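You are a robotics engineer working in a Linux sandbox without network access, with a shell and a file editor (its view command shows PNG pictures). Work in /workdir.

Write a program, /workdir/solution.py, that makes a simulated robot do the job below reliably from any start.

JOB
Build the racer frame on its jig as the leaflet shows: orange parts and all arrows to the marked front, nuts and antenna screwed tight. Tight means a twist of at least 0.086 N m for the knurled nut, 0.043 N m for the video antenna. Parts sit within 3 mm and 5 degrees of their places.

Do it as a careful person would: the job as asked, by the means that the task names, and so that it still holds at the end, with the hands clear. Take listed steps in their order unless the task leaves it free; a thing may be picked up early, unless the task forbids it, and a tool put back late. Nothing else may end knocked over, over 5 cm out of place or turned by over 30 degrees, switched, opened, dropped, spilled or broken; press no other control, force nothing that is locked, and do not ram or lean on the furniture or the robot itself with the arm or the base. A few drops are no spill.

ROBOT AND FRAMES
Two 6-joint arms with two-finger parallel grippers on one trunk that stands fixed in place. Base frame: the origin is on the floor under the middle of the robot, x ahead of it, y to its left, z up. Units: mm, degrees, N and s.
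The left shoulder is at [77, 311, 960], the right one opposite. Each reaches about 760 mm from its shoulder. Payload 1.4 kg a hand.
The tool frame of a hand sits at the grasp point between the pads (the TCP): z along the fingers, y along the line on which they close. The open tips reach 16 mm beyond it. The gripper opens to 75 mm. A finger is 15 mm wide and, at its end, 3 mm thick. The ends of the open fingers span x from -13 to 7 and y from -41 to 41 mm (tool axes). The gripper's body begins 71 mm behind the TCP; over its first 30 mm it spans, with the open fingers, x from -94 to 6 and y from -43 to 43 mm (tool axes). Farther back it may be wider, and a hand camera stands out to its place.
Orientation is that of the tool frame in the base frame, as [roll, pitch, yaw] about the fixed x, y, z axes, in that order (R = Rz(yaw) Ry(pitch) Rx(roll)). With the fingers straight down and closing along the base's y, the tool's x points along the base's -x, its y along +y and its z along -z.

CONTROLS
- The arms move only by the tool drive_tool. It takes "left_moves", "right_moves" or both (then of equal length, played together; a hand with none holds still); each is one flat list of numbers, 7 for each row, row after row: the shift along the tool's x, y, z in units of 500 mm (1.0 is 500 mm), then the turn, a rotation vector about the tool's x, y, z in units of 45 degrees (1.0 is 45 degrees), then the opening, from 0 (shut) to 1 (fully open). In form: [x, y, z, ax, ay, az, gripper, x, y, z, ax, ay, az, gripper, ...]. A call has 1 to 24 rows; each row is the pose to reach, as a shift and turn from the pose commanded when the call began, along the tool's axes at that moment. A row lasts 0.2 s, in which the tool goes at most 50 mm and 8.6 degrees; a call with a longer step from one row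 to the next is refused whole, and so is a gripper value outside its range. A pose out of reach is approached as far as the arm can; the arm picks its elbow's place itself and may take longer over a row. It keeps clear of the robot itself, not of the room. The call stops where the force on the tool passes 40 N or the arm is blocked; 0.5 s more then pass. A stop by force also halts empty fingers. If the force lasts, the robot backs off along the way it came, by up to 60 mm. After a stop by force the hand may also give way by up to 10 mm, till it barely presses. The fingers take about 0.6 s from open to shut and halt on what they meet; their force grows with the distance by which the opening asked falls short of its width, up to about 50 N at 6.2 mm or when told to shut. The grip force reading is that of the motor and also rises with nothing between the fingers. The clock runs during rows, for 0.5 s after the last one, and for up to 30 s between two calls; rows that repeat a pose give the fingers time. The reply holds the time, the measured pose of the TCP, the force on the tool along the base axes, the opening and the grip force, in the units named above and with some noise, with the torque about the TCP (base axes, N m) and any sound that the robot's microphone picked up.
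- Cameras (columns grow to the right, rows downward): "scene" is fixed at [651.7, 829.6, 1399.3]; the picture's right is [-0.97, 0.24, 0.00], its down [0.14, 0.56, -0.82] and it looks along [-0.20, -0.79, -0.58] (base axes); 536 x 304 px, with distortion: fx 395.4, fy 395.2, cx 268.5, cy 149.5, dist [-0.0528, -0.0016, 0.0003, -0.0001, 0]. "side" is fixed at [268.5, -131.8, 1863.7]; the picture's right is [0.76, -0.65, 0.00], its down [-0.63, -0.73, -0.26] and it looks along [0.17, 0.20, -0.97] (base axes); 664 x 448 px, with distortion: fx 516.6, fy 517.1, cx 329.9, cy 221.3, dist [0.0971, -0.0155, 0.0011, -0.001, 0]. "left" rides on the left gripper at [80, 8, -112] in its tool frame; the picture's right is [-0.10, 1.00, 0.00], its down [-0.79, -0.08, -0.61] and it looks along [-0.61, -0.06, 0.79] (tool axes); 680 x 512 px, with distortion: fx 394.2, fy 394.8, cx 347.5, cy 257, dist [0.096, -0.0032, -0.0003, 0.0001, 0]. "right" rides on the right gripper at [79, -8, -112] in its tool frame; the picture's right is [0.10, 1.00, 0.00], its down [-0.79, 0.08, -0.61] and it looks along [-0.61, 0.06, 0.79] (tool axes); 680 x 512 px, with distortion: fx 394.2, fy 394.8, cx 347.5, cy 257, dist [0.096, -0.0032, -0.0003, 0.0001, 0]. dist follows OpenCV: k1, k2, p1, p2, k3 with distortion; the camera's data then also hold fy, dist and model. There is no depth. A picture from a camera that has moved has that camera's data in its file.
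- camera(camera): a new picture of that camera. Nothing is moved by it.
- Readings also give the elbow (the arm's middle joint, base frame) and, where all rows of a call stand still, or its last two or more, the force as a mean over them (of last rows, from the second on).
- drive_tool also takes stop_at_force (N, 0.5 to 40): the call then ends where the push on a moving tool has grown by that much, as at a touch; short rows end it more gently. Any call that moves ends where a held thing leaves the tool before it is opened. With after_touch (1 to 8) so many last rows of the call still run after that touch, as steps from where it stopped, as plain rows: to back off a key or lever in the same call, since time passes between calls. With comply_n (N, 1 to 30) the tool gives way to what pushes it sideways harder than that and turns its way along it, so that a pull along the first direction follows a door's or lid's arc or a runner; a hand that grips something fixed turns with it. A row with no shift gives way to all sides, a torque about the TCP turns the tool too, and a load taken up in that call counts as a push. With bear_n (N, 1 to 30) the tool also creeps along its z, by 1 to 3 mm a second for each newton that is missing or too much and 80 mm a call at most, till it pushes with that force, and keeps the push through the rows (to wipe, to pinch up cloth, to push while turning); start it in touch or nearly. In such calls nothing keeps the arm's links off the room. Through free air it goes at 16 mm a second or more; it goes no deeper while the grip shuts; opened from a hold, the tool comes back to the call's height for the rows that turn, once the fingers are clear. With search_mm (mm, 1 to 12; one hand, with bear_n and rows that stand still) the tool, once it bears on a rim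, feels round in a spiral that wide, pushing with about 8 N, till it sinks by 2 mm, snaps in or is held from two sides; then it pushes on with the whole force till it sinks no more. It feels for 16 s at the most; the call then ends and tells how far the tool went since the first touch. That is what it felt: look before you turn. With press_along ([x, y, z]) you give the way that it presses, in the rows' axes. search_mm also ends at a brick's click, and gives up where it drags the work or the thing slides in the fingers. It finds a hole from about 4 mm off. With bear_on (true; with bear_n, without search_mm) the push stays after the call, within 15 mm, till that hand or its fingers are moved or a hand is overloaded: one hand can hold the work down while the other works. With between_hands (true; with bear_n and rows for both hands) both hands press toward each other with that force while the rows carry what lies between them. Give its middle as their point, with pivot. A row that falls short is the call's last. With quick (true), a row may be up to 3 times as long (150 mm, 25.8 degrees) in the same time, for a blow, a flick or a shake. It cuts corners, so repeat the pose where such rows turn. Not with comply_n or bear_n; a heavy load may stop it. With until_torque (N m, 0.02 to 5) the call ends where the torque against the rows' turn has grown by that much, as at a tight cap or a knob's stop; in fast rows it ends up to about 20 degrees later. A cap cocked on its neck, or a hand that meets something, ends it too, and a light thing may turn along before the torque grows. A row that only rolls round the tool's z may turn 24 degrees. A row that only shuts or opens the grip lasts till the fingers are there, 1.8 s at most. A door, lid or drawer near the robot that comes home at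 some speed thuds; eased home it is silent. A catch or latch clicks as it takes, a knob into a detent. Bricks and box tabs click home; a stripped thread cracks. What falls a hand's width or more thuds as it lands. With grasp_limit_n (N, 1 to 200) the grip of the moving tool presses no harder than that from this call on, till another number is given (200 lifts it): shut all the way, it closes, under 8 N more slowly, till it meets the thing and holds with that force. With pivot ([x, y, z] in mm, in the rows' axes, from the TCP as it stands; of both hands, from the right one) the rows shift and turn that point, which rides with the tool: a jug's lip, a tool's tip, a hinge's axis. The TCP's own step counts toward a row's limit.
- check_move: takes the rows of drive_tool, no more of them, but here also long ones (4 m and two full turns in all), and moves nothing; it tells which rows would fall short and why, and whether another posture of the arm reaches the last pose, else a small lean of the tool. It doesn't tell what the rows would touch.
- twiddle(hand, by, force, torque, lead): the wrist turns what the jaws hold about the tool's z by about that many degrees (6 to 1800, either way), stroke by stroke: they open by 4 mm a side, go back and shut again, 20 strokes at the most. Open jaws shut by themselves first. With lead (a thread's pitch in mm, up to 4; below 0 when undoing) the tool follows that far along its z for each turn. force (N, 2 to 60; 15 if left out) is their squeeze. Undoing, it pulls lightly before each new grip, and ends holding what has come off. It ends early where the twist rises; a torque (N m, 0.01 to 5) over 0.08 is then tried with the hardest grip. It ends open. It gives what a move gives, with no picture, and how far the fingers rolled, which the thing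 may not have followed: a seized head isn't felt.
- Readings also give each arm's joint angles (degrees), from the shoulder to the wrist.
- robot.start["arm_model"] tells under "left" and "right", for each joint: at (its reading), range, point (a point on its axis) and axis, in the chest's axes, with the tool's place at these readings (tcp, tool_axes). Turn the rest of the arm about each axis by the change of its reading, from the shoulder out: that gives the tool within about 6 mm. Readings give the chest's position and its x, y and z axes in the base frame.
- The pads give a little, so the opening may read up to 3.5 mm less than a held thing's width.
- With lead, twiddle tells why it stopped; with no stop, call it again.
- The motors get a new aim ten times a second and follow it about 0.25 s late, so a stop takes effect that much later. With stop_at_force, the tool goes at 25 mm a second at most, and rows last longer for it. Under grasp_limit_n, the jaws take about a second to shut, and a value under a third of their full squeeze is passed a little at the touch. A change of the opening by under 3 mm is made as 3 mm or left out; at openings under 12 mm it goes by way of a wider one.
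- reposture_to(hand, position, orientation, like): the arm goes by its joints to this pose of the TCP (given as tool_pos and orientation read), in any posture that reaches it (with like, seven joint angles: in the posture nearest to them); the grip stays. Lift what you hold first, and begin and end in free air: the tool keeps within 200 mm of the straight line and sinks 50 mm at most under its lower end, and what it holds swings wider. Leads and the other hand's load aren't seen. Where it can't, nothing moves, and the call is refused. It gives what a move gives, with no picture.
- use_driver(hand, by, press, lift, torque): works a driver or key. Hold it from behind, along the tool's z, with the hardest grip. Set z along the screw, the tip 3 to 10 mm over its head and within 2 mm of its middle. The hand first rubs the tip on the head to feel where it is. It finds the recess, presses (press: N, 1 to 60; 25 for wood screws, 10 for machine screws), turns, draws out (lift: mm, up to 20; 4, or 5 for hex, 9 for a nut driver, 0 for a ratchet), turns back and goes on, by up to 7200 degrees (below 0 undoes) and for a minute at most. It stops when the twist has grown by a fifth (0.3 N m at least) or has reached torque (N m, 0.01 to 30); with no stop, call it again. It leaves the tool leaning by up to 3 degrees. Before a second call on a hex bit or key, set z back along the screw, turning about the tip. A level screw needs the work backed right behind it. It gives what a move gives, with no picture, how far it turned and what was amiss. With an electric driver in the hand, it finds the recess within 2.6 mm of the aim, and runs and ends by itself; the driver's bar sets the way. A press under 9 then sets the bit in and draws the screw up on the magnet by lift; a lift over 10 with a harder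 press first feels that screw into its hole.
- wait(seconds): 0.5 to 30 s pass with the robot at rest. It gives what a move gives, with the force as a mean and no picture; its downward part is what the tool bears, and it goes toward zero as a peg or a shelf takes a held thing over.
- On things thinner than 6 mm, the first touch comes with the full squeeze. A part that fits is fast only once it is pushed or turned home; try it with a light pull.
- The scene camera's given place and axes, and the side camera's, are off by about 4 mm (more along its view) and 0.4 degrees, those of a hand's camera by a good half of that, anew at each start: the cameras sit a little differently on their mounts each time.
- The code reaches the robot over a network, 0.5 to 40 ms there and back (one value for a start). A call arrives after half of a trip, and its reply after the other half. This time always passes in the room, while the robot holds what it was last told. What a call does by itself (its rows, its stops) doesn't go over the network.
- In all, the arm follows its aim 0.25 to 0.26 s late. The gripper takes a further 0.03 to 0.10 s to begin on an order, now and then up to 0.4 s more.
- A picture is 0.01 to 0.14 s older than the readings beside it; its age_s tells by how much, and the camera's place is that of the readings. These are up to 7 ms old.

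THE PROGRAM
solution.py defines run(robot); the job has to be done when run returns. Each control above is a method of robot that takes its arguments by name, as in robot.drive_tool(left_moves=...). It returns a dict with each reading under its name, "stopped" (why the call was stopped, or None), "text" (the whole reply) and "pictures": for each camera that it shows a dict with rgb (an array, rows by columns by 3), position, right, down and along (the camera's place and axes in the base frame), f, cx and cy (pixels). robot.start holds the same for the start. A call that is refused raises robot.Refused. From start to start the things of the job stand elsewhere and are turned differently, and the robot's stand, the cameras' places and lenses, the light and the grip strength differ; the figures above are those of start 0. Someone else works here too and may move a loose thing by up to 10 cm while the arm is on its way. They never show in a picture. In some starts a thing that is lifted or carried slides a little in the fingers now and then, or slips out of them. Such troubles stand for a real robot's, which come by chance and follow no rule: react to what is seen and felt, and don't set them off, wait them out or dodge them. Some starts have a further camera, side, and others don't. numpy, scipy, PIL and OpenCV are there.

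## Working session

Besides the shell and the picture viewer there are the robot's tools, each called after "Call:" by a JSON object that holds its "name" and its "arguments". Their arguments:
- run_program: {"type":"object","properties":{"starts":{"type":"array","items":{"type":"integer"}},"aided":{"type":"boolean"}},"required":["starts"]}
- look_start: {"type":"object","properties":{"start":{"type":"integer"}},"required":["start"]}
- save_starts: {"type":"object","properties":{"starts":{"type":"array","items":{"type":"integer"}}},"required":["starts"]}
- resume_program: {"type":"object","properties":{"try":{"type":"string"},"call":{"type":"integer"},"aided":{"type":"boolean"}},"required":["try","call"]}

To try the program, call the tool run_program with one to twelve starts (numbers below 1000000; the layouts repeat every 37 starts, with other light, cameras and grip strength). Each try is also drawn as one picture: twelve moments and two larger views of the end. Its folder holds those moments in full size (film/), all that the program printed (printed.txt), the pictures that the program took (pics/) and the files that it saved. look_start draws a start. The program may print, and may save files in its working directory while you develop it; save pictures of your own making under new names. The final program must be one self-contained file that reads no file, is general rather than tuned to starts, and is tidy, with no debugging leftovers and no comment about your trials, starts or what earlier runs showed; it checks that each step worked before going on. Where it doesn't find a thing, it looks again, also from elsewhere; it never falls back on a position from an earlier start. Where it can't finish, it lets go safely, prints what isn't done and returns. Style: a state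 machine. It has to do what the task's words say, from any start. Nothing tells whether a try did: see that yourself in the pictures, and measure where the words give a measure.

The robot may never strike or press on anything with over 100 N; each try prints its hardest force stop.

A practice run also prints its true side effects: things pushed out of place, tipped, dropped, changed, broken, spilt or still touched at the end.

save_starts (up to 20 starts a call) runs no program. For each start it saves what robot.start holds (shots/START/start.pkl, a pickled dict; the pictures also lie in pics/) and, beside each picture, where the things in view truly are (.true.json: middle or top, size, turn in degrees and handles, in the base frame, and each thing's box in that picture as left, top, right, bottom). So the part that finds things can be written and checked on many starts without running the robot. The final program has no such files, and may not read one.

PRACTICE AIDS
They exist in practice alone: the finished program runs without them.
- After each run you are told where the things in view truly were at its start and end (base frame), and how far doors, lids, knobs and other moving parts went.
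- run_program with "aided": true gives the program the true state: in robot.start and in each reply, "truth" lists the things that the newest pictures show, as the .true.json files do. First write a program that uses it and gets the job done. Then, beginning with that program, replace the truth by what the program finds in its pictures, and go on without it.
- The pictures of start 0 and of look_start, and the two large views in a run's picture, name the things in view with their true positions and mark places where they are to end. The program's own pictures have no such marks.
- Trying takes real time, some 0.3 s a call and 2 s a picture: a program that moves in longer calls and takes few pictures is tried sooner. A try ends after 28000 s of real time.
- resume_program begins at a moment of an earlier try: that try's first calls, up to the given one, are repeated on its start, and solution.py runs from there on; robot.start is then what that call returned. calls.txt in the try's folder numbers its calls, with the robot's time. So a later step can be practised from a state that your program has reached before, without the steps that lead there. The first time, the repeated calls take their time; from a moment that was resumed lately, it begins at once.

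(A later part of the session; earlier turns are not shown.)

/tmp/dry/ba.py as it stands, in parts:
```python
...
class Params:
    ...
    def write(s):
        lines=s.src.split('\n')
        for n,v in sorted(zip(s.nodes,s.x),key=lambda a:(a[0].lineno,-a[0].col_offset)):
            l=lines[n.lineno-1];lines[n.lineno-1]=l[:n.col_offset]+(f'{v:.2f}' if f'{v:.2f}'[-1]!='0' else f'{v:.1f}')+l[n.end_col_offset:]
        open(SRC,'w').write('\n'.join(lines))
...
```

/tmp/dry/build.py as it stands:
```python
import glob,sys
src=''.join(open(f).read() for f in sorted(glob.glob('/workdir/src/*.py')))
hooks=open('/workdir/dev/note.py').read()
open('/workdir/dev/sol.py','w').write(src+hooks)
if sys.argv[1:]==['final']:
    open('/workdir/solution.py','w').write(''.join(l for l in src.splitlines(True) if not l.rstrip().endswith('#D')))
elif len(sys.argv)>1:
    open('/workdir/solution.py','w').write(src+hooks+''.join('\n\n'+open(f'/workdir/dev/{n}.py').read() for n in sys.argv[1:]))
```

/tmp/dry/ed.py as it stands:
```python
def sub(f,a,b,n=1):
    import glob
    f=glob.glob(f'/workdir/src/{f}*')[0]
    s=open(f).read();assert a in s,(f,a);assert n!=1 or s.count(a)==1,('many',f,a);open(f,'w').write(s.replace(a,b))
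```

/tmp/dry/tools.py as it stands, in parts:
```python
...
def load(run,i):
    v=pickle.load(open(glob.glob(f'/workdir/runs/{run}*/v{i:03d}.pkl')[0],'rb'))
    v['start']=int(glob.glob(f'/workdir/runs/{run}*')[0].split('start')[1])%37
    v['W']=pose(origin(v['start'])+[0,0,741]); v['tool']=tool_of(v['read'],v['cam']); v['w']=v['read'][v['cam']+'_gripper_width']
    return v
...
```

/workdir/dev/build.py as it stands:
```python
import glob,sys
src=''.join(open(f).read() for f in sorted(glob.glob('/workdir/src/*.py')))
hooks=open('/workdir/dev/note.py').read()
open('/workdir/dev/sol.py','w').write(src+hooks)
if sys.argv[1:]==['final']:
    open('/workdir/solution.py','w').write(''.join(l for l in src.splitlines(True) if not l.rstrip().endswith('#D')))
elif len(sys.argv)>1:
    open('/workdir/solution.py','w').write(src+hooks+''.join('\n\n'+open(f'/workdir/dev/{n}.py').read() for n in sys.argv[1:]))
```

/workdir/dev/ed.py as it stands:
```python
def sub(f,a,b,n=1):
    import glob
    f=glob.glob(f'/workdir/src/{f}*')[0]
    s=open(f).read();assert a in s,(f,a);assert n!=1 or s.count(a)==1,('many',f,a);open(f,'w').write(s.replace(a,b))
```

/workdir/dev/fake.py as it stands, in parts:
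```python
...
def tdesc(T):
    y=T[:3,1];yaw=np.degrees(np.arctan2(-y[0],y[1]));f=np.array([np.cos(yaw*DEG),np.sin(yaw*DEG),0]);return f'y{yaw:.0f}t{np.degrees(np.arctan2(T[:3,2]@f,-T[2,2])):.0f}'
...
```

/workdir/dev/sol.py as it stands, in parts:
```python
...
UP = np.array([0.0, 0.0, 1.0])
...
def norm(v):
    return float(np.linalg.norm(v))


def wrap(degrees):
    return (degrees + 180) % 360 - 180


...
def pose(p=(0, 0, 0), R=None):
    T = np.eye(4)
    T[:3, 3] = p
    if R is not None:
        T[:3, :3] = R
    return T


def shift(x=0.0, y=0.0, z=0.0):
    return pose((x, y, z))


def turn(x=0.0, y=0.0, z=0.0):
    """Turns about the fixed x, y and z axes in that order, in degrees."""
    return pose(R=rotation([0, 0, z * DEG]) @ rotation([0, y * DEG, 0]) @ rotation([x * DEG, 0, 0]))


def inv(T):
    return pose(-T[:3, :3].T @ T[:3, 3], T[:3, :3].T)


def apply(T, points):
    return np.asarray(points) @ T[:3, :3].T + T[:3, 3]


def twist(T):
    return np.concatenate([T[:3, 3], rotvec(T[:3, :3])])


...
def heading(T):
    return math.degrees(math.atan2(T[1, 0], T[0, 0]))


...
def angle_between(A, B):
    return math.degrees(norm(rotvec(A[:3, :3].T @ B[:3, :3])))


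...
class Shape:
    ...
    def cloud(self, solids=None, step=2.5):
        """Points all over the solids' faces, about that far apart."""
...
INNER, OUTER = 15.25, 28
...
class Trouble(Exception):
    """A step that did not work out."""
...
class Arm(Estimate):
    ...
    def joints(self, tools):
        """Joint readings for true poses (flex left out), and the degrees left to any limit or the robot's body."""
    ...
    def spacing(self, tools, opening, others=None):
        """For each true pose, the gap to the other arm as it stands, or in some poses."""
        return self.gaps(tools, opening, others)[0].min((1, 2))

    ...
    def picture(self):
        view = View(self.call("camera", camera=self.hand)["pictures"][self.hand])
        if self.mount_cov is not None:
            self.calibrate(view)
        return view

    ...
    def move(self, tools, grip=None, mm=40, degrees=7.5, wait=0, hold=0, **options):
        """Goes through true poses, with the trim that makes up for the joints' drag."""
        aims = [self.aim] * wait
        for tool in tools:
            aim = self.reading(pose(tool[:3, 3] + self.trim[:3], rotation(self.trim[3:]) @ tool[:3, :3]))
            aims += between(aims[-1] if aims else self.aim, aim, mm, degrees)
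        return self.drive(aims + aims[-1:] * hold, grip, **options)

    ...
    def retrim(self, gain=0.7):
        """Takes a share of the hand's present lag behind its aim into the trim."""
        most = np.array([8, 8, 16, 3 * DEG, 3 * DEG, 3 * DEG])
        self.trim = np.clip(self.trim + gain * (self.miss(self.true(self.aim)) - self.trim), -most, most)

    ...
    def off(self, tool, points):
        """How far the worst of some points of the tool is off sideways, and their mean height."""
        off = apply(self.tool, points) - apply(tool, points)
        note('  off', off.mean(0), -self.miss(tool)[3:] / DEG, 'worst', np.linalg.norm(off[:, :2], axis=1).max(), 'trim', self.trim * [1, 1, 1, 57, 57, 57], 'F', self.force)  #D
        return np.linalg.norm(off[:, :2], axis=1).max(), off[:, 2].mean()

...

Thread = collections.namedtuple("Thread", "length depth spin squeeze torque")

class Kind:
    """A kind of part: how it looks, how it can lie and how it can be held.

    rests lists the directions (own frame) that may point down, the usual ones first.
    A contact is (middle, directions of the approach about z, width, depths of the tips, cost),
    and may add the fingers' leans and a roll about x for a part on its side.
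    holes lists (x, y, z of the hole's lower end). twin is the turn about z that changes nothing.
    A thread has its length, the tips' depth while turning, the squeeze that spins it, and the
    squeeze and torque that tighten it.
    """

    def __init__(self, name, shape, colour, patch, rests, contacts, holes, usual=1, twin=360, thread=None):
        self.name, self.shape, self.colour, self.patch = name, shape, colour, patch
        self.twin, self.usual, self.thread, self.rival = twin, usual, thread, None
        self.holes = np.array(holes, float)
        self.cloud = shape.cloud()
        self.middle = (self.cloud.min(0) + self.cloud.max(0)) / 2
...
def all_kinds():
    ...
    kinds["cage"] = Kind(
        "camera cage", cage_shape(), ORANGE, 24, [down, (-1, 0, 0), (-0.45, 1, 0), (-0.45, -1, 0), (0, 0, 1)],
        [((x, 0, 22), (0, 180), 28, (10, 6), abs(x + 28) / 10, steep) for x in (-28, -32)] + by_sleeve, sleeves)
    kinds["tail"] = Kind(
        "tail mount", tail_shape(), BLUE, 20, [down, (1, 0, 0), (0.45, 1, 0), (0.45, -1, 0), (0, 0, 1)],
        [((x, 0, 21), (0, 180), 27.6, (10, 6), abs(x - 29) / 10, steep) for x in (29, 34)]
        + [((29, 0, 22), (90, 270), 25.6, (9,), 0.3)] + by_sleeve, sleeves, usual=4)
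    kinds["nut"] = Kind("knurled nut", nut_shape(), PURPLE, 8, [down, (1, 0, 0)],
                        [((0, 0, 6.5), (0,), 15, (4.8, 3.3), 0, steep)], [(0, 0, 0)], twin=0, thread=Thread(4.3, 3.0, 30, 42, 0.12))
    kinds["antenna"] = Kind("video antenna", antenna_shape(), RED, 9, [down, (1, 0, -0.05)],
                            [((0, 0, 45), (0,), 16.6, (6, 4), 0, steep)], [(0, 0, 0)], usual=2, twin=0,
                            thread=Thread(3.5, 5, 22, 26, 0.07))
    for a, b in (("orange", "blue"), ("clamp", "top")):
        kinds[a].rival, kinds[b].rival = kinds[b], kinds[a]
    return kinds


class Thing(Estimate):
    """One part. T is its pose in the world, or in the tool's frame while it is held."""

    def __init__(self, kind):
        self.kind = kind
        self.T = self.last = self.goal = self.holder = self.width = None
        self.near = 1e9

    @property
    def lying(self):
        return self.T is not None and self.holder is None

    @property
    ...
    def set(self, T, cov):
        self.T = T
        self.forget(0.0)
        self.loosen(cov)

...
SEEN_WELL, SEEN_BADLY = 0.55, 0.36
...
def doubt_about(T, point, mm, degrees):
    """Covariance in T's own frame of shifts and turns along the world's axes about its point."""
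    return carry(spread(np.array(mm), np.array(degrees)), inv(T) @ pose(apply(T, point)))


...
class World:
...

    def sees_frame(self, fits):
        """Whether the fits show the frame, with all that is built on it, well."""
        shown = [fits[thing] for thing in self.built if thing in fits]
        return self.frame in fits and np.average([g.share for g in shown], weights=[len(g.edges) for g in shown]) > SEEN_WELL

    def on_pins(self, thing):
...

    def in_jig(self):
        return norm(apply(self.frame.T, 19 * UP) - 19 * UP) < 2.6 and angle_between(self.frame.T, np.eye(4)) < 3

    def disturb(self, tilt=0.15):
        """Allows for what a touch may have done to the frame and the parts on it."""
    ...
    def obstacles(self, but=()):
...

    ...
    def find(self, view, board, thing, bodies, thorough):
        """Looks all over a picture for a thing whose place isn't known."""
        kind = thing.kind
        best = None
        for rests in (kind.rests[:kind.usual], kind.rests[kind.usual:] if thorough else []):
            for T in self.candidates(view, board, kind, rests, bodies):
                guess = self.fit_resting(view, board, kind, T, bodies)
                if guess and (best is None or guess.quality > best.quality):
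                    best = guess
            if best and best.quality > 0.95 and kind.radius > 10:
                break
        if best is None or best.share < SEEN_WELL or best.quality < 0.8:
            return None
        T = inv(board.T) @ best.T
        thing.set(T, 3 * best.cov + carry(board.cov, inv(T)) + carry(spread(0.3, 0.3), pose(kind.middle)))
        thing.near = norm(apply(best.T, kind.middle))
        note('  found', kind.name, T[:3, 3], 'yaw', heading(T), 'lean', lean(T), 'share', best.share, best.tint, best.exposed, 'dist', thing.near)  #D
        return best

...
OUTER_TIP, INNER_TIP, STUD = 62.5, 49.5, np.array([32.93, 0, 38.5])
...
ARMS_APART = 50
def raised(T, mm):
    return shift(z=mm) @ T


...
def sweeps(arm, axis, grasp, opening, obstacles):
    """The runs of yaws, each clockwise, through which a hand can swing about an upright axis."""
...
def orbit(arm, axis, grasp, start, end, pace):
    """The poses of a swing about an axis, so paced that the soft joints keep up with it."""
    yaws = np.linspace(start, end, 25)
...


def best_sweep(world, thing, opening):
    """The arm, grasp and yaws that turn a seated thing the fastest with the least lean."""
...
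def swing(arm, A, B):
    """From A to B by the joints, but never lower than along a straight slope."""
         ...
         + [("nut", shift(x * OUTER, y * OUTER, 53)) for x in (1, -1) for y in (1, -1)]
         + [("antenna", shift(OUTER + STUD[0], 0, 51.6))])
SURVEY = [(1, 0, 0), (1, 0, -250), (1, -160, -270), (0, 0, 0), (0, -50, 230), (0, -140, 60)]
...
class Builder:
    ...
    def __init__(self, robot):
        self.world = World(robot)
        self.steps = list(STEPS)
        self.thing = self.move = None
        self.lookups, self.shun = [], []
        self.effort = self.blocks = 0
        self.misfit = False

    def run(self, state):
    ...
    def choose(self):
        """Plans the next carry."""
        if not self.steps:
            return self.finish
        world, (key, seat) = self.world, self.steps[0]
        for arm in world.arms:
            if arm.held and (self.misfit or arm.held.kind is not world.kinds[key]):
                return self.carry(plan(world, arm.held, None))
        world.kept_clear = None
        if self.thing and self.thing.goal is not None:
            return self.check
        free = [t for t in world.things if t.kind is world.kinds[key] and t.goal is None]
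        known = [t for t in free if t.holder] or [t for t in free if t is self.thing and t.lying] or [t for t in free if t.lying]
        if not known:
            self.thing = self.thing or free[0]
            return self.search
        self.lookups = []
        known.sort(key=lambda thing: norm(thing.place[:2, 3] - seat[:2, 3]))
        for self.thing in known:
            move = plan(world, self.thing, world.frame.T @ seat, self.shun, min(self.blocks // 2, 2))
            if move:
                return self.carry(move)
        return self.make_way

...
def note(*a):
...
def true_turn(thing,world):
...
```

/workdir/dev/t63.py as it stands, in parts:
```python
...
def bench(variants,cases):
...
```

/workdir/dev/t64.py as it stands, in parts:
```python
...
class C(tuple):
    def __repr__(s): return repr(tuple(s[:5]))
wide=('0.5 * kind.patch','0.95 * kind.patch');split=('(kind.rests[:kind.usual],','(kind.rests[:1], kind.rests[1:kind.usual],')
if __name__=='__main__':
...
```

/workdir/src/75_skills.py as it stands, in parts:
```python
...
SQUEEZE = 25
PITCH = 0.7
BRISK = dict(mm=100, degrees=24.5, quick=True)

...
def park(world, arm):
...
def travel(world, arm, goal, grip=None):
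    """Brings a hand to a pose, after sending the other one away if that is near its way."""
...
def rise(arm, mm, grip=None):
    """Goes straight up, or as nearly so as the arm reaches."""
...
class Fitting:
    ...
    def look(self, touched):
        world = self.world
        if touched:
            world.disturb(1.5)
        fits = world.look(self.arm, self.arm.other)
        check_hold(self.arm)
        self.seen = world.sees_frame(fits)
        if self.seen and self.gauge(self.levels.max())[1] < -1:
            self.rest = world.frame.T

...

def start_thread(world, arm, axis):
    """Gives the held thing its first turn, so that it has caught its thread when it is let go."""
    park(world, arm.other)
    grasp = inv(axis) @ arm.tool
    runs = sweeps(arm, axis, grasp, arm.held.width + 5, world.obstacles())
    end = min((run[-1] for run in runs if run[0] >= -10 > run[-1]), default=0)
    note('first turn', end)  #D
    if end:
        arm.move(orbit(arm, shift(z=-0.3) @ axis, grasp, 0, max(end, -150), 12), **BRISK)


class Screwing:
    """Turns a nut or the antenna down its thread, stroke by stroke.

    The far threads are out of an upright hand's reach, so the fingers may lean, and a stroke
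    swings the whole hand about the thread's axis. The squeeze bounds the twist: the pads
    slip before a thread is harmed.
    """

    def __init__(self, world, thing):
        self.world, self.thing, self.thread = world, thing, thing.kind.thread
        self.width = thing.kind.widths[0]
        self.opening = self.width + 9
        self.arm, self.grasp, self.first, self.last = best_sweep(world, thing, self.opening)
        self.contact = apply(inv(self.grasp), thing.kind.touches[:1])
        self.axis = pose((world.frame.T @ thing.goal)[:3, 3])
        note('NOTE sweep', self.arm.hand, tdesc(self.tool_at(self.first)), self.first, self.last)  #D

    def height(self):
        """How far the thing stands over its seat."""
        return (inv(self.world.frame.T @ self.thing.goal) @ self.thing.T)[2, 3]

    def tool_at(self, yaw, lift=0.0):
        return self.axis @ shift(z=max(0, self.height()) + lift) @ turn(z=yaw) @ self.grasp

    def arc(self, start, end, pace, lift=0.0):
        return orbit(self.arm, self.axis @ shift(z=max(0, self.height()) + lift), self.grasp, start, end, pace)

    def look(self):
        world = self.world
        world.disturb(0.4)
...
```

```bash
cd /workdir; cp -r src old/src_027; cd dev; cat > e28.py <<'EOF'
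from ed import sub
sub('60','0.5 * kind.patch','0.95 * kind.patch')
sub('60','for rests in (kind.rests[:kind.usual], kind.rests[kind.usual:] if thorough else []):','for rests in (kind.rests[:1], kind.rests[1:kind.usual], kind.rests[kind.usual:] if thorough else []):')
sub('60','if best and best.quality > 0.95 and kind.radius > 10:','if best and best.quality > 0.95 and kind.twin:')
sub('60','''    def sees_frame(self, fits):
        """Whether the fits show the frame, with all that is built on it, well."""
        shown = [fits[thing] for thing in self.built if thing in fits]
        return self.frame in fits and np.average([g.share for g in shown], weights=[len(g.edges) for g in shown]) > SEEN_WELL
''','''    def frame_share(self, fits):
        """How well the fits show the frame with all that is built on it."""
        shown = [fits[thing] for thing in self.built if thing in fits]
        return np.average([g.share for g in shown], weights=[len(g.edges) for g in shown]) if shown else 0.0
''')
sub('60','''    def in_jig(self):
        return norm(apply(self.frame.T, 19 * UP) - 19 * UP) < 2.6 and angle_between(self.frame.T, np.eye(4)) < 3

''','')
sub('75','self.seen = world.sees_frame(fits)','self.seen = world.frame in fits and world.frame_share(fits) > SEEN_WELL')
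sub('50','"length depth spin squeeze torque"','"length degrees depth spin squeeze torque"')
sub('50','''    A thread has its length, the tips' depth while turning, the squeeze that spins it, and the
    squeeze and torque that tighten it.''','''    A thread has its length in mm and in degrees, the tips' depth while turning, the squeeze that
    spins it, and the squeeze and torque that tighten it.''')
sub('50','''[(0, 0, 0)], twin=0, thread=Thread(4.3, 3.0, 30, 42, 0.12))''','''[(0, 0, 0)], twin=0,
                        thread=Thread(4.3, 2160, 3.0, 30, 42, 0.17))''')
sub('50','Thread(3.5, 5, 22, 26, 0.07)','Thread(2.2, 1080, 5, 22, 30, 0.11)')
sub('50','''        self.near = 1e9

    @property
    def lying''','''        self.near, self.turned = 1e9, 0.0

    @property
    def lying''')
sub('50','''    """One part. T is its pose in the world, or in the tool's frame while it is held."""''','''    """One part. T is its pose in the world, or in the tool's frame while it is held.

    goal is its seat on the frame once it is put there; turned counts its degrees down a thread.
    """''')
sub('80','shift(OUTER + STUD[0], 0, 51.6)','shift(OUTER + STUD[0], 0, 52.9)')
sub('80','''            return self.check
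        free =''','''            return self.screw if self.thing.turned > 500 else self.check
        free =''')
sub('80','''        self.misfit = False
        if reach_for''','''        self.misfit, self.move.thing.turned = False, 0.0
        if reach_for''')
s=open('/workdir/src/75_skills.py').read()
i=s.index('def start_thread')
s=s[:i]+'''def start_thread(world, arm, axis):
    """Gives the held thing its first turn, so that it has caught its thread when it is let go."""
    park(world, arm.other)
    grasp = inv(axis) @ arm.tool
    runs = sweeps(arm, axis, grasp, arm.held.width + 5, world.obstacles())
    end = max(-150, min((run[-1] for run in runs if run[0] >= -10 > run[-1]), default=0))
    note('first turn', end)  #D
    if end and arm.move(orbit(arm, shift(z=-0.3) @ axis, grasp, 0, end, 12), **BRISK):
        arm.held.turned = -end


class Screwing:
    """Turns a nut or the antenna down its thread, stroke by stroke, and counts the degrees.

    The far threads are out of an upright hand's reach, so the fingers may lean, and a stroke
    swings the whole hand about the thread's axis. It bears down a little, which keeps the frame
    in its jig. The squeeze bounds the twist: the pads slip before a thread is harmed.
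    """

    SLOW, SPARE = 150, 750

    def __init__(self, world, thing):
        self.world, self.thing, self.thread = world, thing, thing.kind.thread
        self.width = thing.kind.widths[0]
        self.opening = self.width + 9
        self.arm, self.grasp, self.first, self.last = best_sweep(world, thing, self.opening)
        self.contact = apply(inv(self.grasp), thing.kind.touches[:1])
        self.axis = pose((world.frame.T @ thing.goal)[:3, 3])
        note('NOTE sweep', self.arm.hand, tdesc(self.tool_at(self.first)), self.first, self.last)  #D

    def left(self):
        """The degrees left to the seat, by the count."""
        return max(0, self.thread.degrees - self.thing.turned)

    def place(self, lift=0.0):
        return raised(self.axis, self.thread.length * self.left() / self.thread.degrees + lift)

    def tool_at(self, yaw, lift=0.0):
        return self.place(lift) @ turn(z=yaw) @ self.grasp

    def arc(self, start, end, pace, lift=0.0):
        return orbit(self.arm, self.place(lift), self.grasp, start, end, pace)

    def look(self):
        """Sees that the frame is still in its jig. Gives the thing's height over its seat in the picture."""
        world, thing = self.world, self.thing
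        thing.set(self.place(), doubt_about(self.place(), thing.kind.middle, [0.5, 0.5, 0.8], [0.7, 0.7, 5]))
        fits = world.look(self.arm, wanted=thing)
        self.axis = pose((world.frame.T @ thing.goal)[:3, 3])
        note('  height', thing.T[2, 3] - self.axis[2, 3], 'left', self.left(), twist(inv(self.place()) @ thing.T) * [1, 1, 1, 57, 57, 57], 'frame', twist(world.frame.T) * [1, 1, 1, 57, 57, 57], world.frame_share(fits), getattr(fits.get(thing), 'share', 0), true_turn(thing, world))  #D
        if world.frame_share(fits) < SEEN_BADLY:
            raise Trouble("the frame is not seen in its jig")
        return thing.T[2, 3] - self.axis[2, 3]

    def settle(self, yaw, mm):
        """Nudges the fingers round the thing; the trim stays the one that suits a swing."""
        trim = self.arm.trim
        self.arm.settle(self.tool_at(yaw), mm, mm, 4, self.contact)
        self.arm.trim = trim

    def approach(self):
        world, arm, kind = self.world, self.arm, self.thing.kind
        lift = kind.cloud[:, 2].max() - kind.touches[0][2] + self.thread.depth + 8
        yaws = np.linspace(self.last, self.first, 13)
        way = np.array([self.tool_at(yaw, lift) for yaw in yaws])
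        if arm.spacing(way, self.opening).min() < 2 * ARMS_APART:
            park(world, arm.other)
        room = arm.joints(way)[1]
        start, *_, end = yaws[room >= min(1, np.sort(room)[-2])]
        travel(world, arm, self.tool_at(start, lift), self.opening)
        self.look()
        arm.move(self.arc(start, end, 20, lift), hold=1, **BRISK)
        self.look()
        arm.retrim()
        self.settle(end, 1.5)
        if end < self.first:
            self.swing_back(end)

    def swing_back(self, start):
        """Opens the fingers and brings them round to where a stroke begins."""
        arm = self.arm
        if not arm.move(self.arc(start, self.first, 20), self.opening, wait=1, **BRISK):
            raise Trouble("the hand ran into something")
        sideways, height = arm.off(self.tool_at(self.first), self.contact)
        arm.retrim(0.4)
        if sideways > 2.5 or abs(height) > 2.2:
            self.settle(self.first, 1.8)

    def stroke(self, span, pace, squeeze, **stop):
        """Grips, turns clockwise, lets go and swings back. Gives the degrees turned, and whether the twist ended it."""
        arm, thing, trim = self.arm, self.thing, self.arm.trim
        end = max(self.last, self.first - span)
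        if arm.move(self.arc(self.first, end, pace, -1.2), 0, wait=1, grasp_limit_n=squeeze, **BRISK, **stop):
            arm.off(self.tool_at(end), self.contact)  #D
            yaw = end
        else:
            middle = (self.first + end) / 2
            yaw = middle + wrap(heading(arm.tool @ inv(self.tool_at(middle))))
        note('  stroke open', arm.opening, arm.squeeze, 'T', arm.torque, 'F', arm.force, 'turned', self.first - yaw, arm.stop)  #D
        held, firm, arm.trim = abs(arm.opening - self.width + 1.5) < 4, "torque" in arm.stop, trim
        if not held:
            raise Trouble(f"the fingers lost the {thing.kind.name}")
        thing.turned += self.first - yaw
        self.swing_back(yaw)
        return self.first - yaw, firm

    def run_down(self):
        """Spins the thing till it is nearly on its seat."""
        looked = self.left()
        for _ in range(80):
            if self.left() < self.SLOW + 30:
                break
            self.stroke(self.left() - self.SLOW, 17, self.thread.spin)
            if looked - self.left() > 420:
                self.look()
                looked = self.left()

    def tighten(self):
        """Slow, hard strokes, till the thread's torque ends three in a row. Tells whether it did."""
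        stops = 0
        for _ in range(3 + math.ceil((self.left() + self.SPARE) / min(100, self.first - self.last))):
            turned, firm = self.stroke(100, 8, self.thread.squeeze, until_torque=self.thread.torque)
            self.look()  #D
            note('NOTE tighten', firm, 'after', turned, true_turn(self.thing, self.world))  #D
            stops = stops + 1 if firm and turned < 30 else int(firm)
            if stops == 3:
                return True
        return False

    def run(self):
        """A thing that the pads slip on well past its count, and that stands on its seat, is tight too."""
        self.approach()
        self.run_down()
        stopped = self.tighten()
        height = self.look()
        rise(self.arm, 30)
        note('NOTE screwed', stopped, height, self.thing.turned)  #D
        if height > (2.2 if stopped else 1.2):
            raise Trouble(f"the {self.thing.kind.name} is not tight on its seat")
'''
open('/workdir/src/75_skills.py','w').write(s)
sub('75','PITCH = 0.7\n','')
EOF
python3 e28.py; grep -n "PITCH\|in_jig\|sees_frame" ../src/*; python3 build.py; cat fake.py | head -40; cat rp.py | head -40
```

```text
from ba import *
import sol;sol.NOTE['print']=0
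class R: pass
KEY={'orange motor arm':'orange','blue motor arm':'blue','arm clamp':'clamp','top plate':'top','speed controller':'speed','flight controller':'flight','knurled nut':'nut','camera cage':'cage','tail mount':'tail','video antenna':'antenna'}
_k=all_kinds();sol.all_kinds=lambda:_k
def fake_world(s):
    r=R();r.start=pickle.load(open(f'/workdir/shots/{s}/start.pkl','rb'));o=origin(s)+[0,0,741]
    sol.find_board=lambda r:pose(o);w=World(r)
    for t in truth_things(s):
        if t['name'] not in KEY: continue
        kind=w.kinds[KEY[t['name']]];e,c,yaw=KINDS[t['name']];th=[x for x in w.things if x.kind is kind and x.T is None]
        if not th: continue
        rest=kind.rests[1 if t['tilt']>60 else 0];c=np.array(c,float)
        T=pose(np.array(t['centre'])-o)@turn(z=t['yaw']+yaw)@pose(R=rest[:3,:3])@pose(-c)
        if t['name']=='tail mount' and t['tilt']>60 and s in(3,6,19,31):
            T=pose(R=kind.rests[2+s%2][:3,:3]);T=pose(np.array(t['centre'])-o)@turn(z=t['yaw']+90-np.degrees(np.arctan2(T[1,2],T[0,2])))@T@pose(-c)
        low=apply(T,kind.cloud)[:,2].min();lv=min([0,-11,support(apply(T,kind.cloud))],key=lambda z:abs(z-low))
        th[0].set(raised(T,lv-low),spread(.3,.3))
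    return w
def tdesc(T):
    y=T[:3,1];yaw=np.degrees(np.arctan2(-y[0],y[1]));f=np.array([np.cos(yaw*DEG),np.sin(yaw*DEG),0]);return f'y{yaw:.0f}t{np.degrees(np.arctan2(T[:3,2]@f,-T[2,2])):.0f}'
if __name__=='__main__':
  for s in map(int,sys.argv[1:]):
    w=fake_world(s);print('start',s,origin(s)[:2],[t.kind.name for t in w.missing()]);t0=time.time()
    for key,seat in STEPS:
        c=[t for t in w.things if t.kind is w.kinds[key] and t.goal is None and t.T is not None]
        if not c: continue
        th=c[0];out=''
        for n in range(5):
            m=plan(w,th,seat)
            if m is None: out+=' NONE';break
            G=th.kind.grasps[m.grasp];out+=f" [{m.cost:.1f} {m.arm.hand[0]} w{th.kind.widths[m.grasp]:.0f} {tdesc(m.tool)}>{tdesc(m.place@G)} "+(f"rel{m.detail}]" if m.station.seat else f"@{m.place[0,3]:.0f},{m.place[1,3]:.0f}]")
            th.T=m.place
            if m.station.seat: break
        th.T=seat;th.goal=seat;print(f'  {key:7}',out)
    print('  time',round(time.time()-t0))
"""replay of saved looks"""
import sys,glob,pickle,io,zlib,types,os,time
import numpy as np
src=open('/workdir/dev/sol.py').read()+open('/workdir/dev/hook.py').read().replace('World.look=look','').replace('def checkpoint','def _checkpoint')
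exec(compile(src,'sol','exec'),globals())
from rect0 import origin
_K=all_kinds()
class NoRobot:
    def camera(s,camera): return {'pictures':{camera:s.pic[camera]}}
def rundir(r): return (glob.glob(f'/workdir/runs/{r}') or glob.glob(f'/workdir/runs/{r}*'))[0]
def load_look(r,n):
    b,pic,truth=pickle.load(open(f'{rundir(r)}/l{n:03d}.pkl','rb'));pic={k:{**p,'rgb':cv2.imdecode(p['rgb'],1)} for k,p in pic.items()}
    u=U(io.BytesIO(zlib.decompress(b)));u.robot=NoRobot();u.robot.pic=pic;u.robot.truth=truth;u.kinds=_K
    w,arm,wanted=u.load();w.board=board_shape();return w,arm,wanted
def load_ck(r,n):
    u=U(open(f'{rundir(r)}/ck{n:04d}.pkl','rb'));u.robot=NoRobot();u.kinds=_K;return u.load()[0]
```

```bash
cd /workdir/dev; cat > e28b.py <<'EOF'
from ed import sub
sub('75','''        """A thing that the pads slip on well past its count, and that stands on its seat, is tight too."""
''','''        """A thing that stands on its seat while the pads slip on it, far past its count, is tight too."""
''')
sub('75','''        if height > (2.2 if stopped else 1.2):''','''        if height > 2.2 or not stopped and self.thing.turned < self.thread.degrees + 2 * self.SPARE:''')
EOF
python3 e28b.py; python3 build.py; (timeout 550 python3 dry.py 16 10 > /tmp/d1.txt 2>&1 &  timeout 550 python3 dry.py 0 31 > /tmp/d2.txt 2>&1; wait); cat /tmp/d1.txt /tmp/d2.txt
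```

```text
start 16 missing [] left 0 sim 1235 cpu 62 calls 401 picks 15
start 10 missing [] left 0 sim 1403 cpu 38 calls 530 picks 19
start 0 missing [] left 0 sim 1487 cpu 45 calls 572 picks 18
start 31 missing [] left 0 sim 1350 cpu 57 calls 474 picks 17
```

```bash
cd /workdir/dev; cat > t65.py <<'EOF'
from t64 import *
cs=[C((*c,(c,P))) for c,P in pickle.load(open('find_cases2.pkl','rb'))]
cs=[c for c in cs if c[4][:4] in('vide',)]
print(len(cs))
bench([('new',lambda:None)],cs[int(sys.argv[1])::2])
EOF
(timeout 500 python3 t65.py 0 > /tmp/b0.txt 2>&1 & timeout 500 python3 t65.py 1 > /tmp/b1.txt 2>&1; wait); cat /tmp/b0.txt /tmp/b1.txt; cd ..; grep -n "TROUBLE" runs/027_start*/log.txt | grep -v "not tight\|fingers lost\|left its place" | cut -c1-160
```

```text
40
('new', 'vide') {'ok': 20, 't': 10}
40
('new', 'vide') {'ok': 20, 't': 10}
runs/027_start101/log.txt:699:[341 389] TROUBLE the orange motor arm does not go onto its pins
runs/027_start101/log.txt:877:[433 483] TROUBLE the orange motor arm does not go onto its pins
runs/027_start76/log.txt:135:[52 92] TROUBLE the hand was stopped on its way
runs/027_start83/log.txt:142:[54 98] TROUBLE the hand was stopped on its way
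runs/027_start87/log.txt:514:[243 282] TROUBLE the orange motor arm does not go onto its pins
runs/027_start89/log.txt:520:[249 264] TROUBLE the orange motor arm does not go onto its pins
runs/027_start94/log.txt:931:[458 517] TROUBLE the tail mount is out of reach of its pins in this grasp
```

```bash
cd /workdir; sed -n 112,150p runs/027_start76/log.txt | cut -c1-260; echo; sed -n 122,150p runs/027_start83/log.txt | cut -c1-260
```

```text
[41 80]   off [ 0.18 -0.33  1.82] [ 0.14  0.01 -0.08] worst 0.37 trim [ 2.21 -0.81  0.02  0.2  -0.05 -0.02] F [-1.   0.   0.8]
[42 80]   rival blue motor arm 0.75 0.45
[42 80] look right board 0.82 237 moved [-0.74 -1.6   0.35  0.03 -0.04  0.08] orang:0.71/0.6/241 orang:0.62/0.9/163 blue :0.71/0.8/379 blue :0.67/0.9/422
[42 80]   film 13
[43 82]   off [2.35 0.81 4.07] [ 0.45 -0.21  0.15] worst 2.48 trim [ 2.21 -0.81  0.02  0.2  -0.05 -0.02] F [-1.1 -0.9 -0.4]
[44 83]   off [ 0.35 -0.55  0.32] [ 0.3  -0.07 -0.02] worst 0.65 trim [ 0.56 -1.38 -2.82 -0.07  0.08 -0.11] F [ 0.  -0.9  1.9]
[45 83]   rival blue motor arm 0.74 0.43
[45 83] look right board 0.85 204 moved [ 0.11  0.65 -0.04  0.01  0.02 -0.02] orang:0.71/0.7/164 orang:0.66/0.9/155 blue :0.73/0.8/372 blue :0.68/0.9/347 knurl:0.92/1.0/36
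[45 83]   film 14
[45 83]   off [ 1.   -0.92  0.12] [0.58 0.31 0.46] worst 1.36 trim [ 0.56 -1.38 -2.82 -0.07  0.08 -0.11] F [ 0.  -0.9  1.9]
[46 84]   off [ 1.01 -0.96  0.16] [ 0.15 -0.   -0.01] worst 1.39 trim [ 0.56 -1.38 -2.82 -0.07  0.08 -0.11] F [ 1.1  0.5 -0.6]
[47 85]   off [ 1.01 -1.16 -0.04] [ 0.15 -0.   -0.01] worst 1.54 trim [-0.15 -0.72 -2.82 -0.16  0.09 -0.1 ] F [0.2 0.2 0.5]
[48 86]   off [-0.08 -0.28 -0.43] [ 0.11  0.08 -0.01] worst 0.29 trim [-0.86  0.09 -2.82 -0.26  0.09 -0.09] F [-0.4 -0.9  0.5]
[49 88] gripped blue motor arm 27.00 for 27.60
[51 90] look right board 0.84 251 moved [-0.59  1.3  -0.47 -0.13 -0.06 -0.01] botto:0.85/0.9/102 orang:0.64/0.7/151 orang:0.55/0.7/233 blue :0.59/1.0/386 blue :0.70/0.9/442
[51 90]   film 15
[51 90] STATE choose wall 174 cpu 20
[51 90] TRUTH bottom 0.2,-0.0,-0.1,0d; orange 0.2,2.8,-0.2,0d; orange -0.1,2.8,0.1,-0d; blue m -0.5,2.9,0.1,0d; arm cl 0.0,-0.1,0.1,0d; top pl 0.0,0.0,0.1,0d; speed  -0.2,0.2,0.3,0d; camera -0.2,-0.3,0.7,-1d tilt27/27; tail m -0.4,0.7,0.4,0d; knurle -0.4,0.0,-
[51 90] PLAN blue motor arm cost 1.3 right G[-5.4 -5.4 23.7] held > y-0t43 seat rel 0.0
[51 90] STATE mount wall 174 cpu 20
[51 90]   route right to [ 72.66 -80.    98.04] spare 0.00 height 113.04 rows 18
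[52 92]   REPLY drive_tool stopped in row 6 (right hand): the held thing left the tool; the commanded pose is now the measured one
[52 92] stopped right stopped in row 6 (right hand): the held thing left the tool; the commanded pose is now the measured one [ 116.09  199.4  -105.87   -0.36    0.06   -0.37]
[52 92] TROUBLE the hand was stopped on its way
[52 92] STATE recover wall 178 cpu 20
[56 96] look right board 0.84 335 moved [ 0.19 -0.5  -0.13  0.04  0.08  0.09] botto:0.84/1.0/162 orang:0.68/0.9/459 orang:0.84/1.0/61 blue :0.73/0.9/476
[56 96]   film 16
[56 96] STATE choose wall 186 cpu 21
[56 96] TRUTH bottom 0.2,-0.1,-0.1,-0d; orange 0.2,2.8,-0.2,0d; orange -0.2,3.0,0.2,-0d; blue m -0.4,2.8,0.0,0d; arm cl 0.0,-0.1,0.0,0d; top pl 0.0,-0.0,0.0,0d; speed  -0.2,0.2,0.3,0d; camera -0.2,-0.3,0.7,-1d tilt27/27; tail m -0.4,0.7,0.4,0d; knurle -0.4,0.0
[56 96] PLAN blue motor arm cost 7.8 right G[-0.  -7.5 23.7] y0t49 open 34.6 > y45t48 seat rel 0.0
[56 96] STATE fetch wall 186 cpu 21
[56 96]   route right to [-69.98 195.85  71.78] spare 0.00 height 133.52 rows 13
[57 100]   off [0.55 1.17 4.5 ] [ 0.21 -0.01  0.19] worst 1.29 trim [0. 0. 0. 0. 0. 0.] F [ 0.1 -0.4 -0.5]
[58 100]   rival blue motor arm 0.89 0.56
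[58 100] look right board 0.79 264 moved [-0.31 -0.2  -0.14  0.18  0.11 -0.02] botto:0.85/1.0/137 orang:0.74/0.6/431 orang:0.67/0.0/32 blue :0.74/0.9/446
[58 100]   film 17
[59 102]   off [ 1.49 -0.4   4.1 ] [ 0.27 -0.18  0.05] worst 1.54 trim [-0.14 -0.3  -1.12 -0.05  0.   -0.05] F [ 1.5  1.7 -0.2]
[60 103]   off [0.12 0.53 0.71] [ 0.2  -0.18  0.08] worst 0.55 trim [-1.19 -0.02 -3.99 -0.21  0.11 -0.08] F [-0.2  1.   0.2]
[61 103]   rival blue motor arm 0.88 0.58

[46 88]   off [-0.97  0.27  1.54] [0.09 0.   0.34] worst 1.01 trim [-0.12 -0.19 -1.53 -0.08  0.04  0.02] F [ 0.  -0.7  1. ]
[47 88]   rival blue motor arm 0.70 0.41
[47 88] look right board 0.66 234 moved [-0.31 -0.55  0.08 -0.01 -0.    0.05] orang:0.71/0.9/436 blue :0.63/0.8/380 blue :0.80/0.8/54
[47 88]   film 14
[48 90]   off [-0.13  1.22  3.84] [-0.24 -0.2   0.06] worst 1.22 trim [-0.12 -0.19 -1.53 -0.08  0.04  0.02] F [0.7 0.2 0.1]
[49 90]   off [ 0.34 -0.39  0.72] [-0.08  0.04  0.15] worst 0.52 trim [-0.1  -1.09 -4.32  0.05  0.17 -0.02] F [-0.2 -0.3  1.5]
[50 90]   rival blue motor arm 0.84 0.52
[50 90] look right board 0.62 212 moved [-0.07 -0.18  0.16 -0.01  0.02  0.03] orang:0.67/0.8/416 blue :0.65/0.8/315 blue :0.67/0.8/48
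[50 90]   film 15
[50 90]   off [0.2  0.34 0.4 ] [-0.03  0.14  0.38] worst 0.40 trim [-0.1  -1.09 -4.32  0.05  0.17 -0.02] F [-0.2 -0.3  1.5]
[51 93] gripped blue motor arm 26.90 for 27.60
[53 94] look right board 0.64 249 moved [-0.97  0.05 -0.55  0.02 -0.05  0.02] orang:0.74/0.9/429 blue :0.65/0.9/382 blue :0.83/0.8/61
[53 94]   film 16
[53 94] STATE choose wall 180 cpu 23
[53 94] TRUTH bottom 0.2,0.1,-0.1,0d; orange 0.4,3.0,-0.3,-0d; orange -0.4,2.4,0.3,0d; blue m 0.1,2.8,0.0,0d; arm cl 0.2,-0.1,-0.3,-0d; top pl 0.2,0.0,0.1,-0d; speed  0.3,0.1,-0.1,0d; flight -0.7,0.1,0.5,0d; camera 0.4,0.7,0.3,0d; tail m 0.4,0.5,0.3,0d; knurle
[53 94] PLAN blue motor arm cost 3.3 right G[-6.7 -5.1 20.5] held > y-1t47 seat rel 0.0
[53 94] STATE mount wall 180 cpu 23
[53 94]   route right to [ 71.97 -78.71  94.87] spare 0.00 height 109.87 rows 16
[54 98]   REPLY drive_tool stopped in row 6 (right hand): the held thing left the tool; the commanded pose is now the measured one
[54 98] stopped right stopped in row 6 (right hand): the held thing left the tool; the commanded pose is now the measured one [ 25.05 189.62 -58.95  -0.41  -0.02  -0.38]
[54 98] TROUBLE the hand was stopped on its way
[54 98] STATE recover wall 186 cpu 23
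[58 102] look right board 0.81 178 moved [ 1.04 -0.14 -0.12  0.04  0.19 -0.04] orang:0.71/0.9/447
[58 102]   film 17
[58 102] STATE choose wall 194 cpu 23
[58 102] TRUTH bottom 0.2,0.1,-0.1,0d; orange 0.3,3.0,-0.2,-0d; orange -0.4,2.4,0.2,0d; blue m 0.1,2.8,0.0,0d; arm cl 0.2,-0.1,-0.3,-0d; top pl 0.2,0.0,0.0,-0d; speed  0.3,0.1,-0.1,0d; flight -0.7,0.1,0.5,0d; camera 0.4,0.7,0.3,0d; tail m 0.4,0.5,0.3,0d; knurl
[58 102] PLAN blue motor arm cost 10.8 left G[-38.3   0.   18.1] y-90t12 open 25.4 > y-75t12 @-119,57
[58 102] STATE fetch wall 197 cpu 26
[58 102]   route left to [-61.83 234.1   66.13] spare 0.00 height None rows 18
```

```bash
cd /workdir; sed -n 395,516p runs/027_start87/log.txt | grep -v "film\|  look\|\] look" | cut -c1-200
```

```text
[182 237]   gauge 42.50 [-0.33  0.14  2.4 ] worst 0.36 frame [ 0.04 -0.04  0.   -0.12 -0.03 -0.11] True
[182 237]   gauge 42.50 [-0.33  0.14  2.4 ] worst 0.36 frame [0. 0. 0. 0. 0. 0.] True
[183 238]   off [1.61 1.99 2.95] [ 0.57 -0.73  0.16] worst 2.56 trim [ 0.75  1.24  1.02  0.43 -0.52  0.2 ] F [ 1.8  0.6 -0.9]
[185 238]   gauge 42.50 [1.97 1.44 0.26] worst 2.44 frame [-0.08  0.11 -0.02 -0.01  0.02  0.02] True
[185 238]   gauge 42.50 [1.97 1.44 0.26] worst 2.44 frame [-0.08  0.11 -0.02 -0.01  0.02  0.02] True
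[185 238] not engaged
[186 240]   off [-2.67 -0.1  -5.47] [-0.03  0.38  0.22] worst 2.69 trim [ 0.75  1.24  1.02  0.43 -0.52  0.2 ] F [-1.2 -0.4 -1.7]
[187 241]   off [-1.25 -0.05 -1.53] [0.18 0.03 0.17] worst 1.27 trim [ 0.75  1.24  1.02  0.43 -0.52  0.2 ] F [-0.5 -0.1 -0.9]
[188 242]   off [-0.77 -0.33 -1.13] [0.19 0.04 0.17] worst 0.84 trim [ 1.44  1.33  2.05  0.31 -0.52  0.1 ] F [-0.9  0.1  0. ]
[189 243]   off [-0.05  0.12 -0.36] [ 0.06 -0.08  0.17] worst 0.15 trim [ 1.78  1.61  2.79  0.19 -0.53  0.  ] F [-0.5 -0.2 -0.4]
[191 243]   gauge 42.50 [ 0.17 -0.01  3.26] worst 0.17 frame [-0.01  0.13  0.    0.08  0.04  0.08] True
[191 243]   gauge 42.50 [ 0.17 -0.01  3.26] worst 0.17 frame [0. 0. 0. 0. 0. 0.] True
[192 244]   off [0.96 0.85 2.56] [ 0.1  -0.35  0.06] worst 1.28 trim [ 0.64  1.09  0.61  0.1  -0.33 -0.12] F [-0.3  0.2 -0.5]
[194 244]   gauge 42.50 [1.45 0.47 0.33] worst 1.52 frame [-0.08  0.03 -0.06 -0.03  0.01 -0.02] True
[194 244]   gauge 42.50 [1.45 0.47 0.33] worst 1.52 frame [-0.08  0.03 -0.06 -0.03  0.01 -0.02] True
[194 244] not engaged
[195 246]   off [-1.43 -1.15 -6.04] [-0.14  0.45 -0.14] worst 1.84 trim [ 0.64  1.09  0.61  0.1  -0.33 -0.12] F [ 0.4 -0.1 -1.2]
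[196 247]   off [-0.48 -0.58 -2.16] [ 0.01  0.17 -0.09] worst 0.76 trim [ 0.64  1.09  0.61  0.1  -0.33 -0.12] F [ 0.2 -0.8 -0.8]
[197 248]   off [-0.55 -0.76 -2.13] [-0.07  0.24 -0.19] worst 0.95 trim [ 0.85  1.41  1.94  0.09 -0.41 -0.07] F [ 0.2  0.  -0.5]
[198 249]   off [-1.   -0.42 -2.03] [-0.07  0.25 -0.09] worst 1.09 trim [ 1.15  1.81  3.19  0.12 -0.54  0.05] F [ 0.5  0.3 -0.5]
[199 250]   off [0.73 0.28 0.27] [ 0.15 -0.1  -0.05] worst 0.79 trim [ 1.72  2.01  4.37  0.15 -0.67  0.1 ] F [ 1.5  1.1 -0.8]
[200 251]   off [-0.17 -0.14 -0.51] [-0.13  0.06 -0.1 ] worst 0.23 trim [ 1.11  1.77  4.37  0.06 -0.59  0.13] F [ 0.7  0.4 -0.3]
[202 251]   gauge 42.50 [-0.33 -0.13  2.57] worst 0.36 frame [ 0.01  0.    0.    0.02 -0.   -0.02] True
[202 251]   gauge 42.50 [-0.33 -0.13  2.57] worst 0.36 frame [0. 0. 0. 0. 0. 0.] True
[203 253]   off [1.11 0.11 3.75] [ 0.15 -0.45 -0.21] worst 1.14 trim [ 0.27  1.3   1.79  0.13 -0.48  0.18] F [-0.9 -0.3  0. ]
[205 253]   gauge 42.50 [1.35 0.25 1.18] worst 1.37 frame [ 0.04 -0.02 -0.09 -0.03 -0.    0.  ] True
[205 253]   gauge 42.50 [1.35 0.25 1.18] worst 1.37 frame [0. 0. 0. 0. 0. 0.] True
[206 254]   off [2.05 0.87 2.67] [ 0.36 -0.66  0.06] worst 2.23 trim [-1.26  0.75 -3.2  -0.02 -0.    0.3 ] F [-1.4 -0.7  1. ]
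[208 254]   gauge 42.50 [2.36 1.18 0.28] worst 2.64 frame [ 0.02 -0.04 -0.09  0.06  0.01 -0.  ] True
[208 254]   gauge 42.50 [2.36 1.18 0.28] worst 2.64 frame [ 0.02 -0.04 -0.09  0.06  0.01 -0.  ] True
[208 254] not engaged
[209 256]   off [-0.75 -0.75 -6.41] [0.04 0.08 0.  ] worst 1.06 trim [-1.26  0.75 -3.2  -0.02 -0.    0.3 ] F [-1.2  0.3 -0.4]
[210 257]   off [-1.24 -1.17 -3.95] [ 0.03  0.21 -0.04] worst 1.71 trim [-1.26  0.75 -3.2  -0.02 -0.    0.3 ] F [-0.7 -0.1 -0.5]
[211 258]   off [-1.75  0.45 -3.25] [-0.16  0.17  0.36] worst 1.85 trim [-0.56  1.51 -0.65 -0.05 -0.1   0.32] F [ 1.6  0.  -2.2]
[212 259]   off [-1.74 -0.63 -3.36] [-0.24  0.37  0.21] worst 1.86 trim [ 0.35  1.25  1.36  0.04 -0.19  0.11] F [-0.6 -0.5 -0.6]
[213 260]   off [ 0.   -0.23 -0.7 ] [-0.1   0.24  0.11] worst 0.25 trim [ 1.28  1.68  3.34  0.18 -0.39 -0.01] F [-0.6 -1.  -0.3]
[215 260]   found knurled nut [-145.05   26.74   -0.  ] yaw -0.51 lean 0.20 share 0.95 1.00 0.67 dist 215.12
[215 260]   gauge 42.50 [-0.12 -0.1   1.97] worst 0.15 frame [0.05 0.05 0.03 0.07 0.01 0.  ] True
[215 260]   gauge 42.50 [-0.12 -0.1   1.97] worst 0.15 frame [0. 0. 0. 0. 0. 0.] True
[216 262]   off [2.32 0.32 2.93] [ 0.39 -0.78 -0.16] worst 2.35 trim [ 0.12  1.43  1.05  0.21 -0.46 -0.09] F [1.4 0.7 0.3]
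[218 262]   gauge 42.50 [2.09 1.1  0.17] worst 2.36 frame [ 0.   -0.08 -0.1   0.05  0.01 -0.04] True
[218 262]   gauge 42.50 [2.09 1.1  0.17] worst 2.36 frame [ 0.   -0.08 -0.1   0.05  0.01 -0.04] True
[218 262] not engaged
[219 264]   off [-3.01 -0.43 -5.7 ] [-0.07  0.52 -0.11] worst 3.06 trim [ 0.12  1.43  1.05  0.21 -0.46 -0.09] F [-0.5 -0.1 -0.5]
[220 265]   off [-1.46  0.47 -1.67] [ 0.09  0.12 -0.01] worst 1.53 trim [ 0.12  1.43  1.05  0.21 -0.46 -0.09] F [ 0.1  1.2 -1. ]
[221 266]   off [-1.4   0.11 -1.67] [ 0.09  0.12 -0.11] worst 1.42 trim [ 0.97  1.06  2.06  0.15 -0.51 -0.09] F [-0.1 -0.2 -0.7]
[222 266]   off [-0.72  1.24 -0.48] [-0.11  0.08  0.09] worst 1.45 trim [ 1.83  0.89  3.07  0.09 -0.56 -0.02] F [-2.6 -0.5 -0.3]
[223 267]   off [ 0.47 -0.29  0.48] [-0.04  0.02 -0.11] worst 0.57 trim [ 2.14 -0.01  3.07  0.14 -0.59 -0.08] F [-0.6  0.1 -0.8]
[225 267]   gauge 42.50 [1.03 0.05 4.22] worst 1.03 frame [-0.04 -0.11 -0.06  0.   -0.03 -0.01] True
[225 267]   gauge 42.50 [1.03 0.05 4.22] worst 1.03 frame [0. 0. 0. 0. 0. 0.] True
[226 269]   off [ 1.21 -0.56  0.73] [-0.08 -0.1  -0.16] worst 1.36 trim [ 2.14 -0.01  3.07  0.14 -0.59 -0.08] F [ 0.  -0.2 -0.5]
[227 270]   off [ 1.02 -0.18  0.83] [-0.09 -0.1  -0.16] worst 1.06 trim [ 1.23  0.25  3.07  0.19 -0.51  0.02] F [-0.1  0.3  0.4]
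[228 271]   off [-0.93 -0.87 -0.95] [-0.16  0.09 -0.1 ] worst 1.28 trim [ 0.45  0.25  2.37  0.23 -0.42  0.11] F [-0.2 -1.  -0.2]
[229 272]   off [-1.34  0.14 -0.61] [0.12 0.08 0.29] worst 1.39 trim [ 0.99  0.74  2.81  0.32 -0.46  0.17] F [-0.1  0.8 -0.7]
[230 273]   off [-1.15 -0.14 -0.71] [0.12 0.08 0.29] worst 1.19 trim [ 1.66  0.73  2.81  0.24 -0.48 -0.  ] F [-0.9  0.6 -0.4]
[232 273]   gauge 42.50 [-1.14 -0.29  2.75] worst 1.17 frame [-0.02  0.04  0.02  0.   -0.    0.02] True
[232 273]   gauge 42.50 [-1.14 -0.29  2.75] worst 1.17 frame [0. 0. 0. 0. 0. 0.] True
[233 275]   off [ 1.31 -0.46  1.39] [-0.13 -0.24 -0.25] worst 1.42 trim [ 2.19  0.92  2.81  0.16 -0.51 -0.18] F [ 2.3  0.1 -0.8]
[234 276]   off [0.92 0.01 1.07] [ 0.19 -0.07 -0.15] worst 0.94 trim [ 1.27  1.06  1.75  0.23 -0.35 -0.03] F [0.1 0.  0.7]
[235 276]   off [-0.41 -0.66 -0.68] [-0.02  0.14 -0.14] worst 0.78 trim [ 0.56  0.98  0.98  0.11 -0.28  0.06] F [-0.2 -0.3 -0.9]
[236 277]   off [-0.62  1.24  0.14] [-0.07 -0.05  0.15] worst 1.41 trim [ 0.74  1.33  0.98  0.11 -0.35  0.15] F [ 2.6  1.1 -1.2]
[237 278]   off [-0.28 -0.36  0.06] [-0.06 -0.04  0.05] worst 0.46 trim [ 0.98  0.46  0.98  0.15 -0.3   0.05] F [-0.5 -0.9 -0.6]
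[239 278]   gauge 42.50 [ 0.02 -0.39  3.56] worst 0.39 frame [-0.01  0.02 -0.01 -0.   -0.01  0.  ] True
[239 278]   gauge 42.50 [ 0.02 -0.39  3.56] worst 0.39 frame [0. 0. 0. 0. 0. 0.] True
[240 280]   off [1.82 0.77 2.32] [ 0.19 -0.7   0.06] worst 1.99 trim [ 0.24  0.41 -1.24  0.16 -0.17  0.  ] F [ 0.   0.3 -0.2]
[242 280]   gauge 42.50 [2.32 0.45 0.03] worst 2.37 frame [-0.07  0.04 -0.05 -0.01  0.01 -0.04] True
[242 280]   gauge 42.50 [2.32 0.45 0.03] worst 2.37 frame [-0.07  0.04 -0.05 -0.01  0.01 -0.04] True
[242 280] not engaged
[243 282]   off [-1.41 -1.83 -7.22] [-0.01  0.4  -0.25] worst 2.32 trim [ 0.24  0.41 -1.24  0.16 -0.17  0.  ] F [-2.2 -0.6 -1.1]
[243 282] TROUBLE the orange motor arm does not go onto its pins
[243 282] STATE recover wall 712 cpu 59
```

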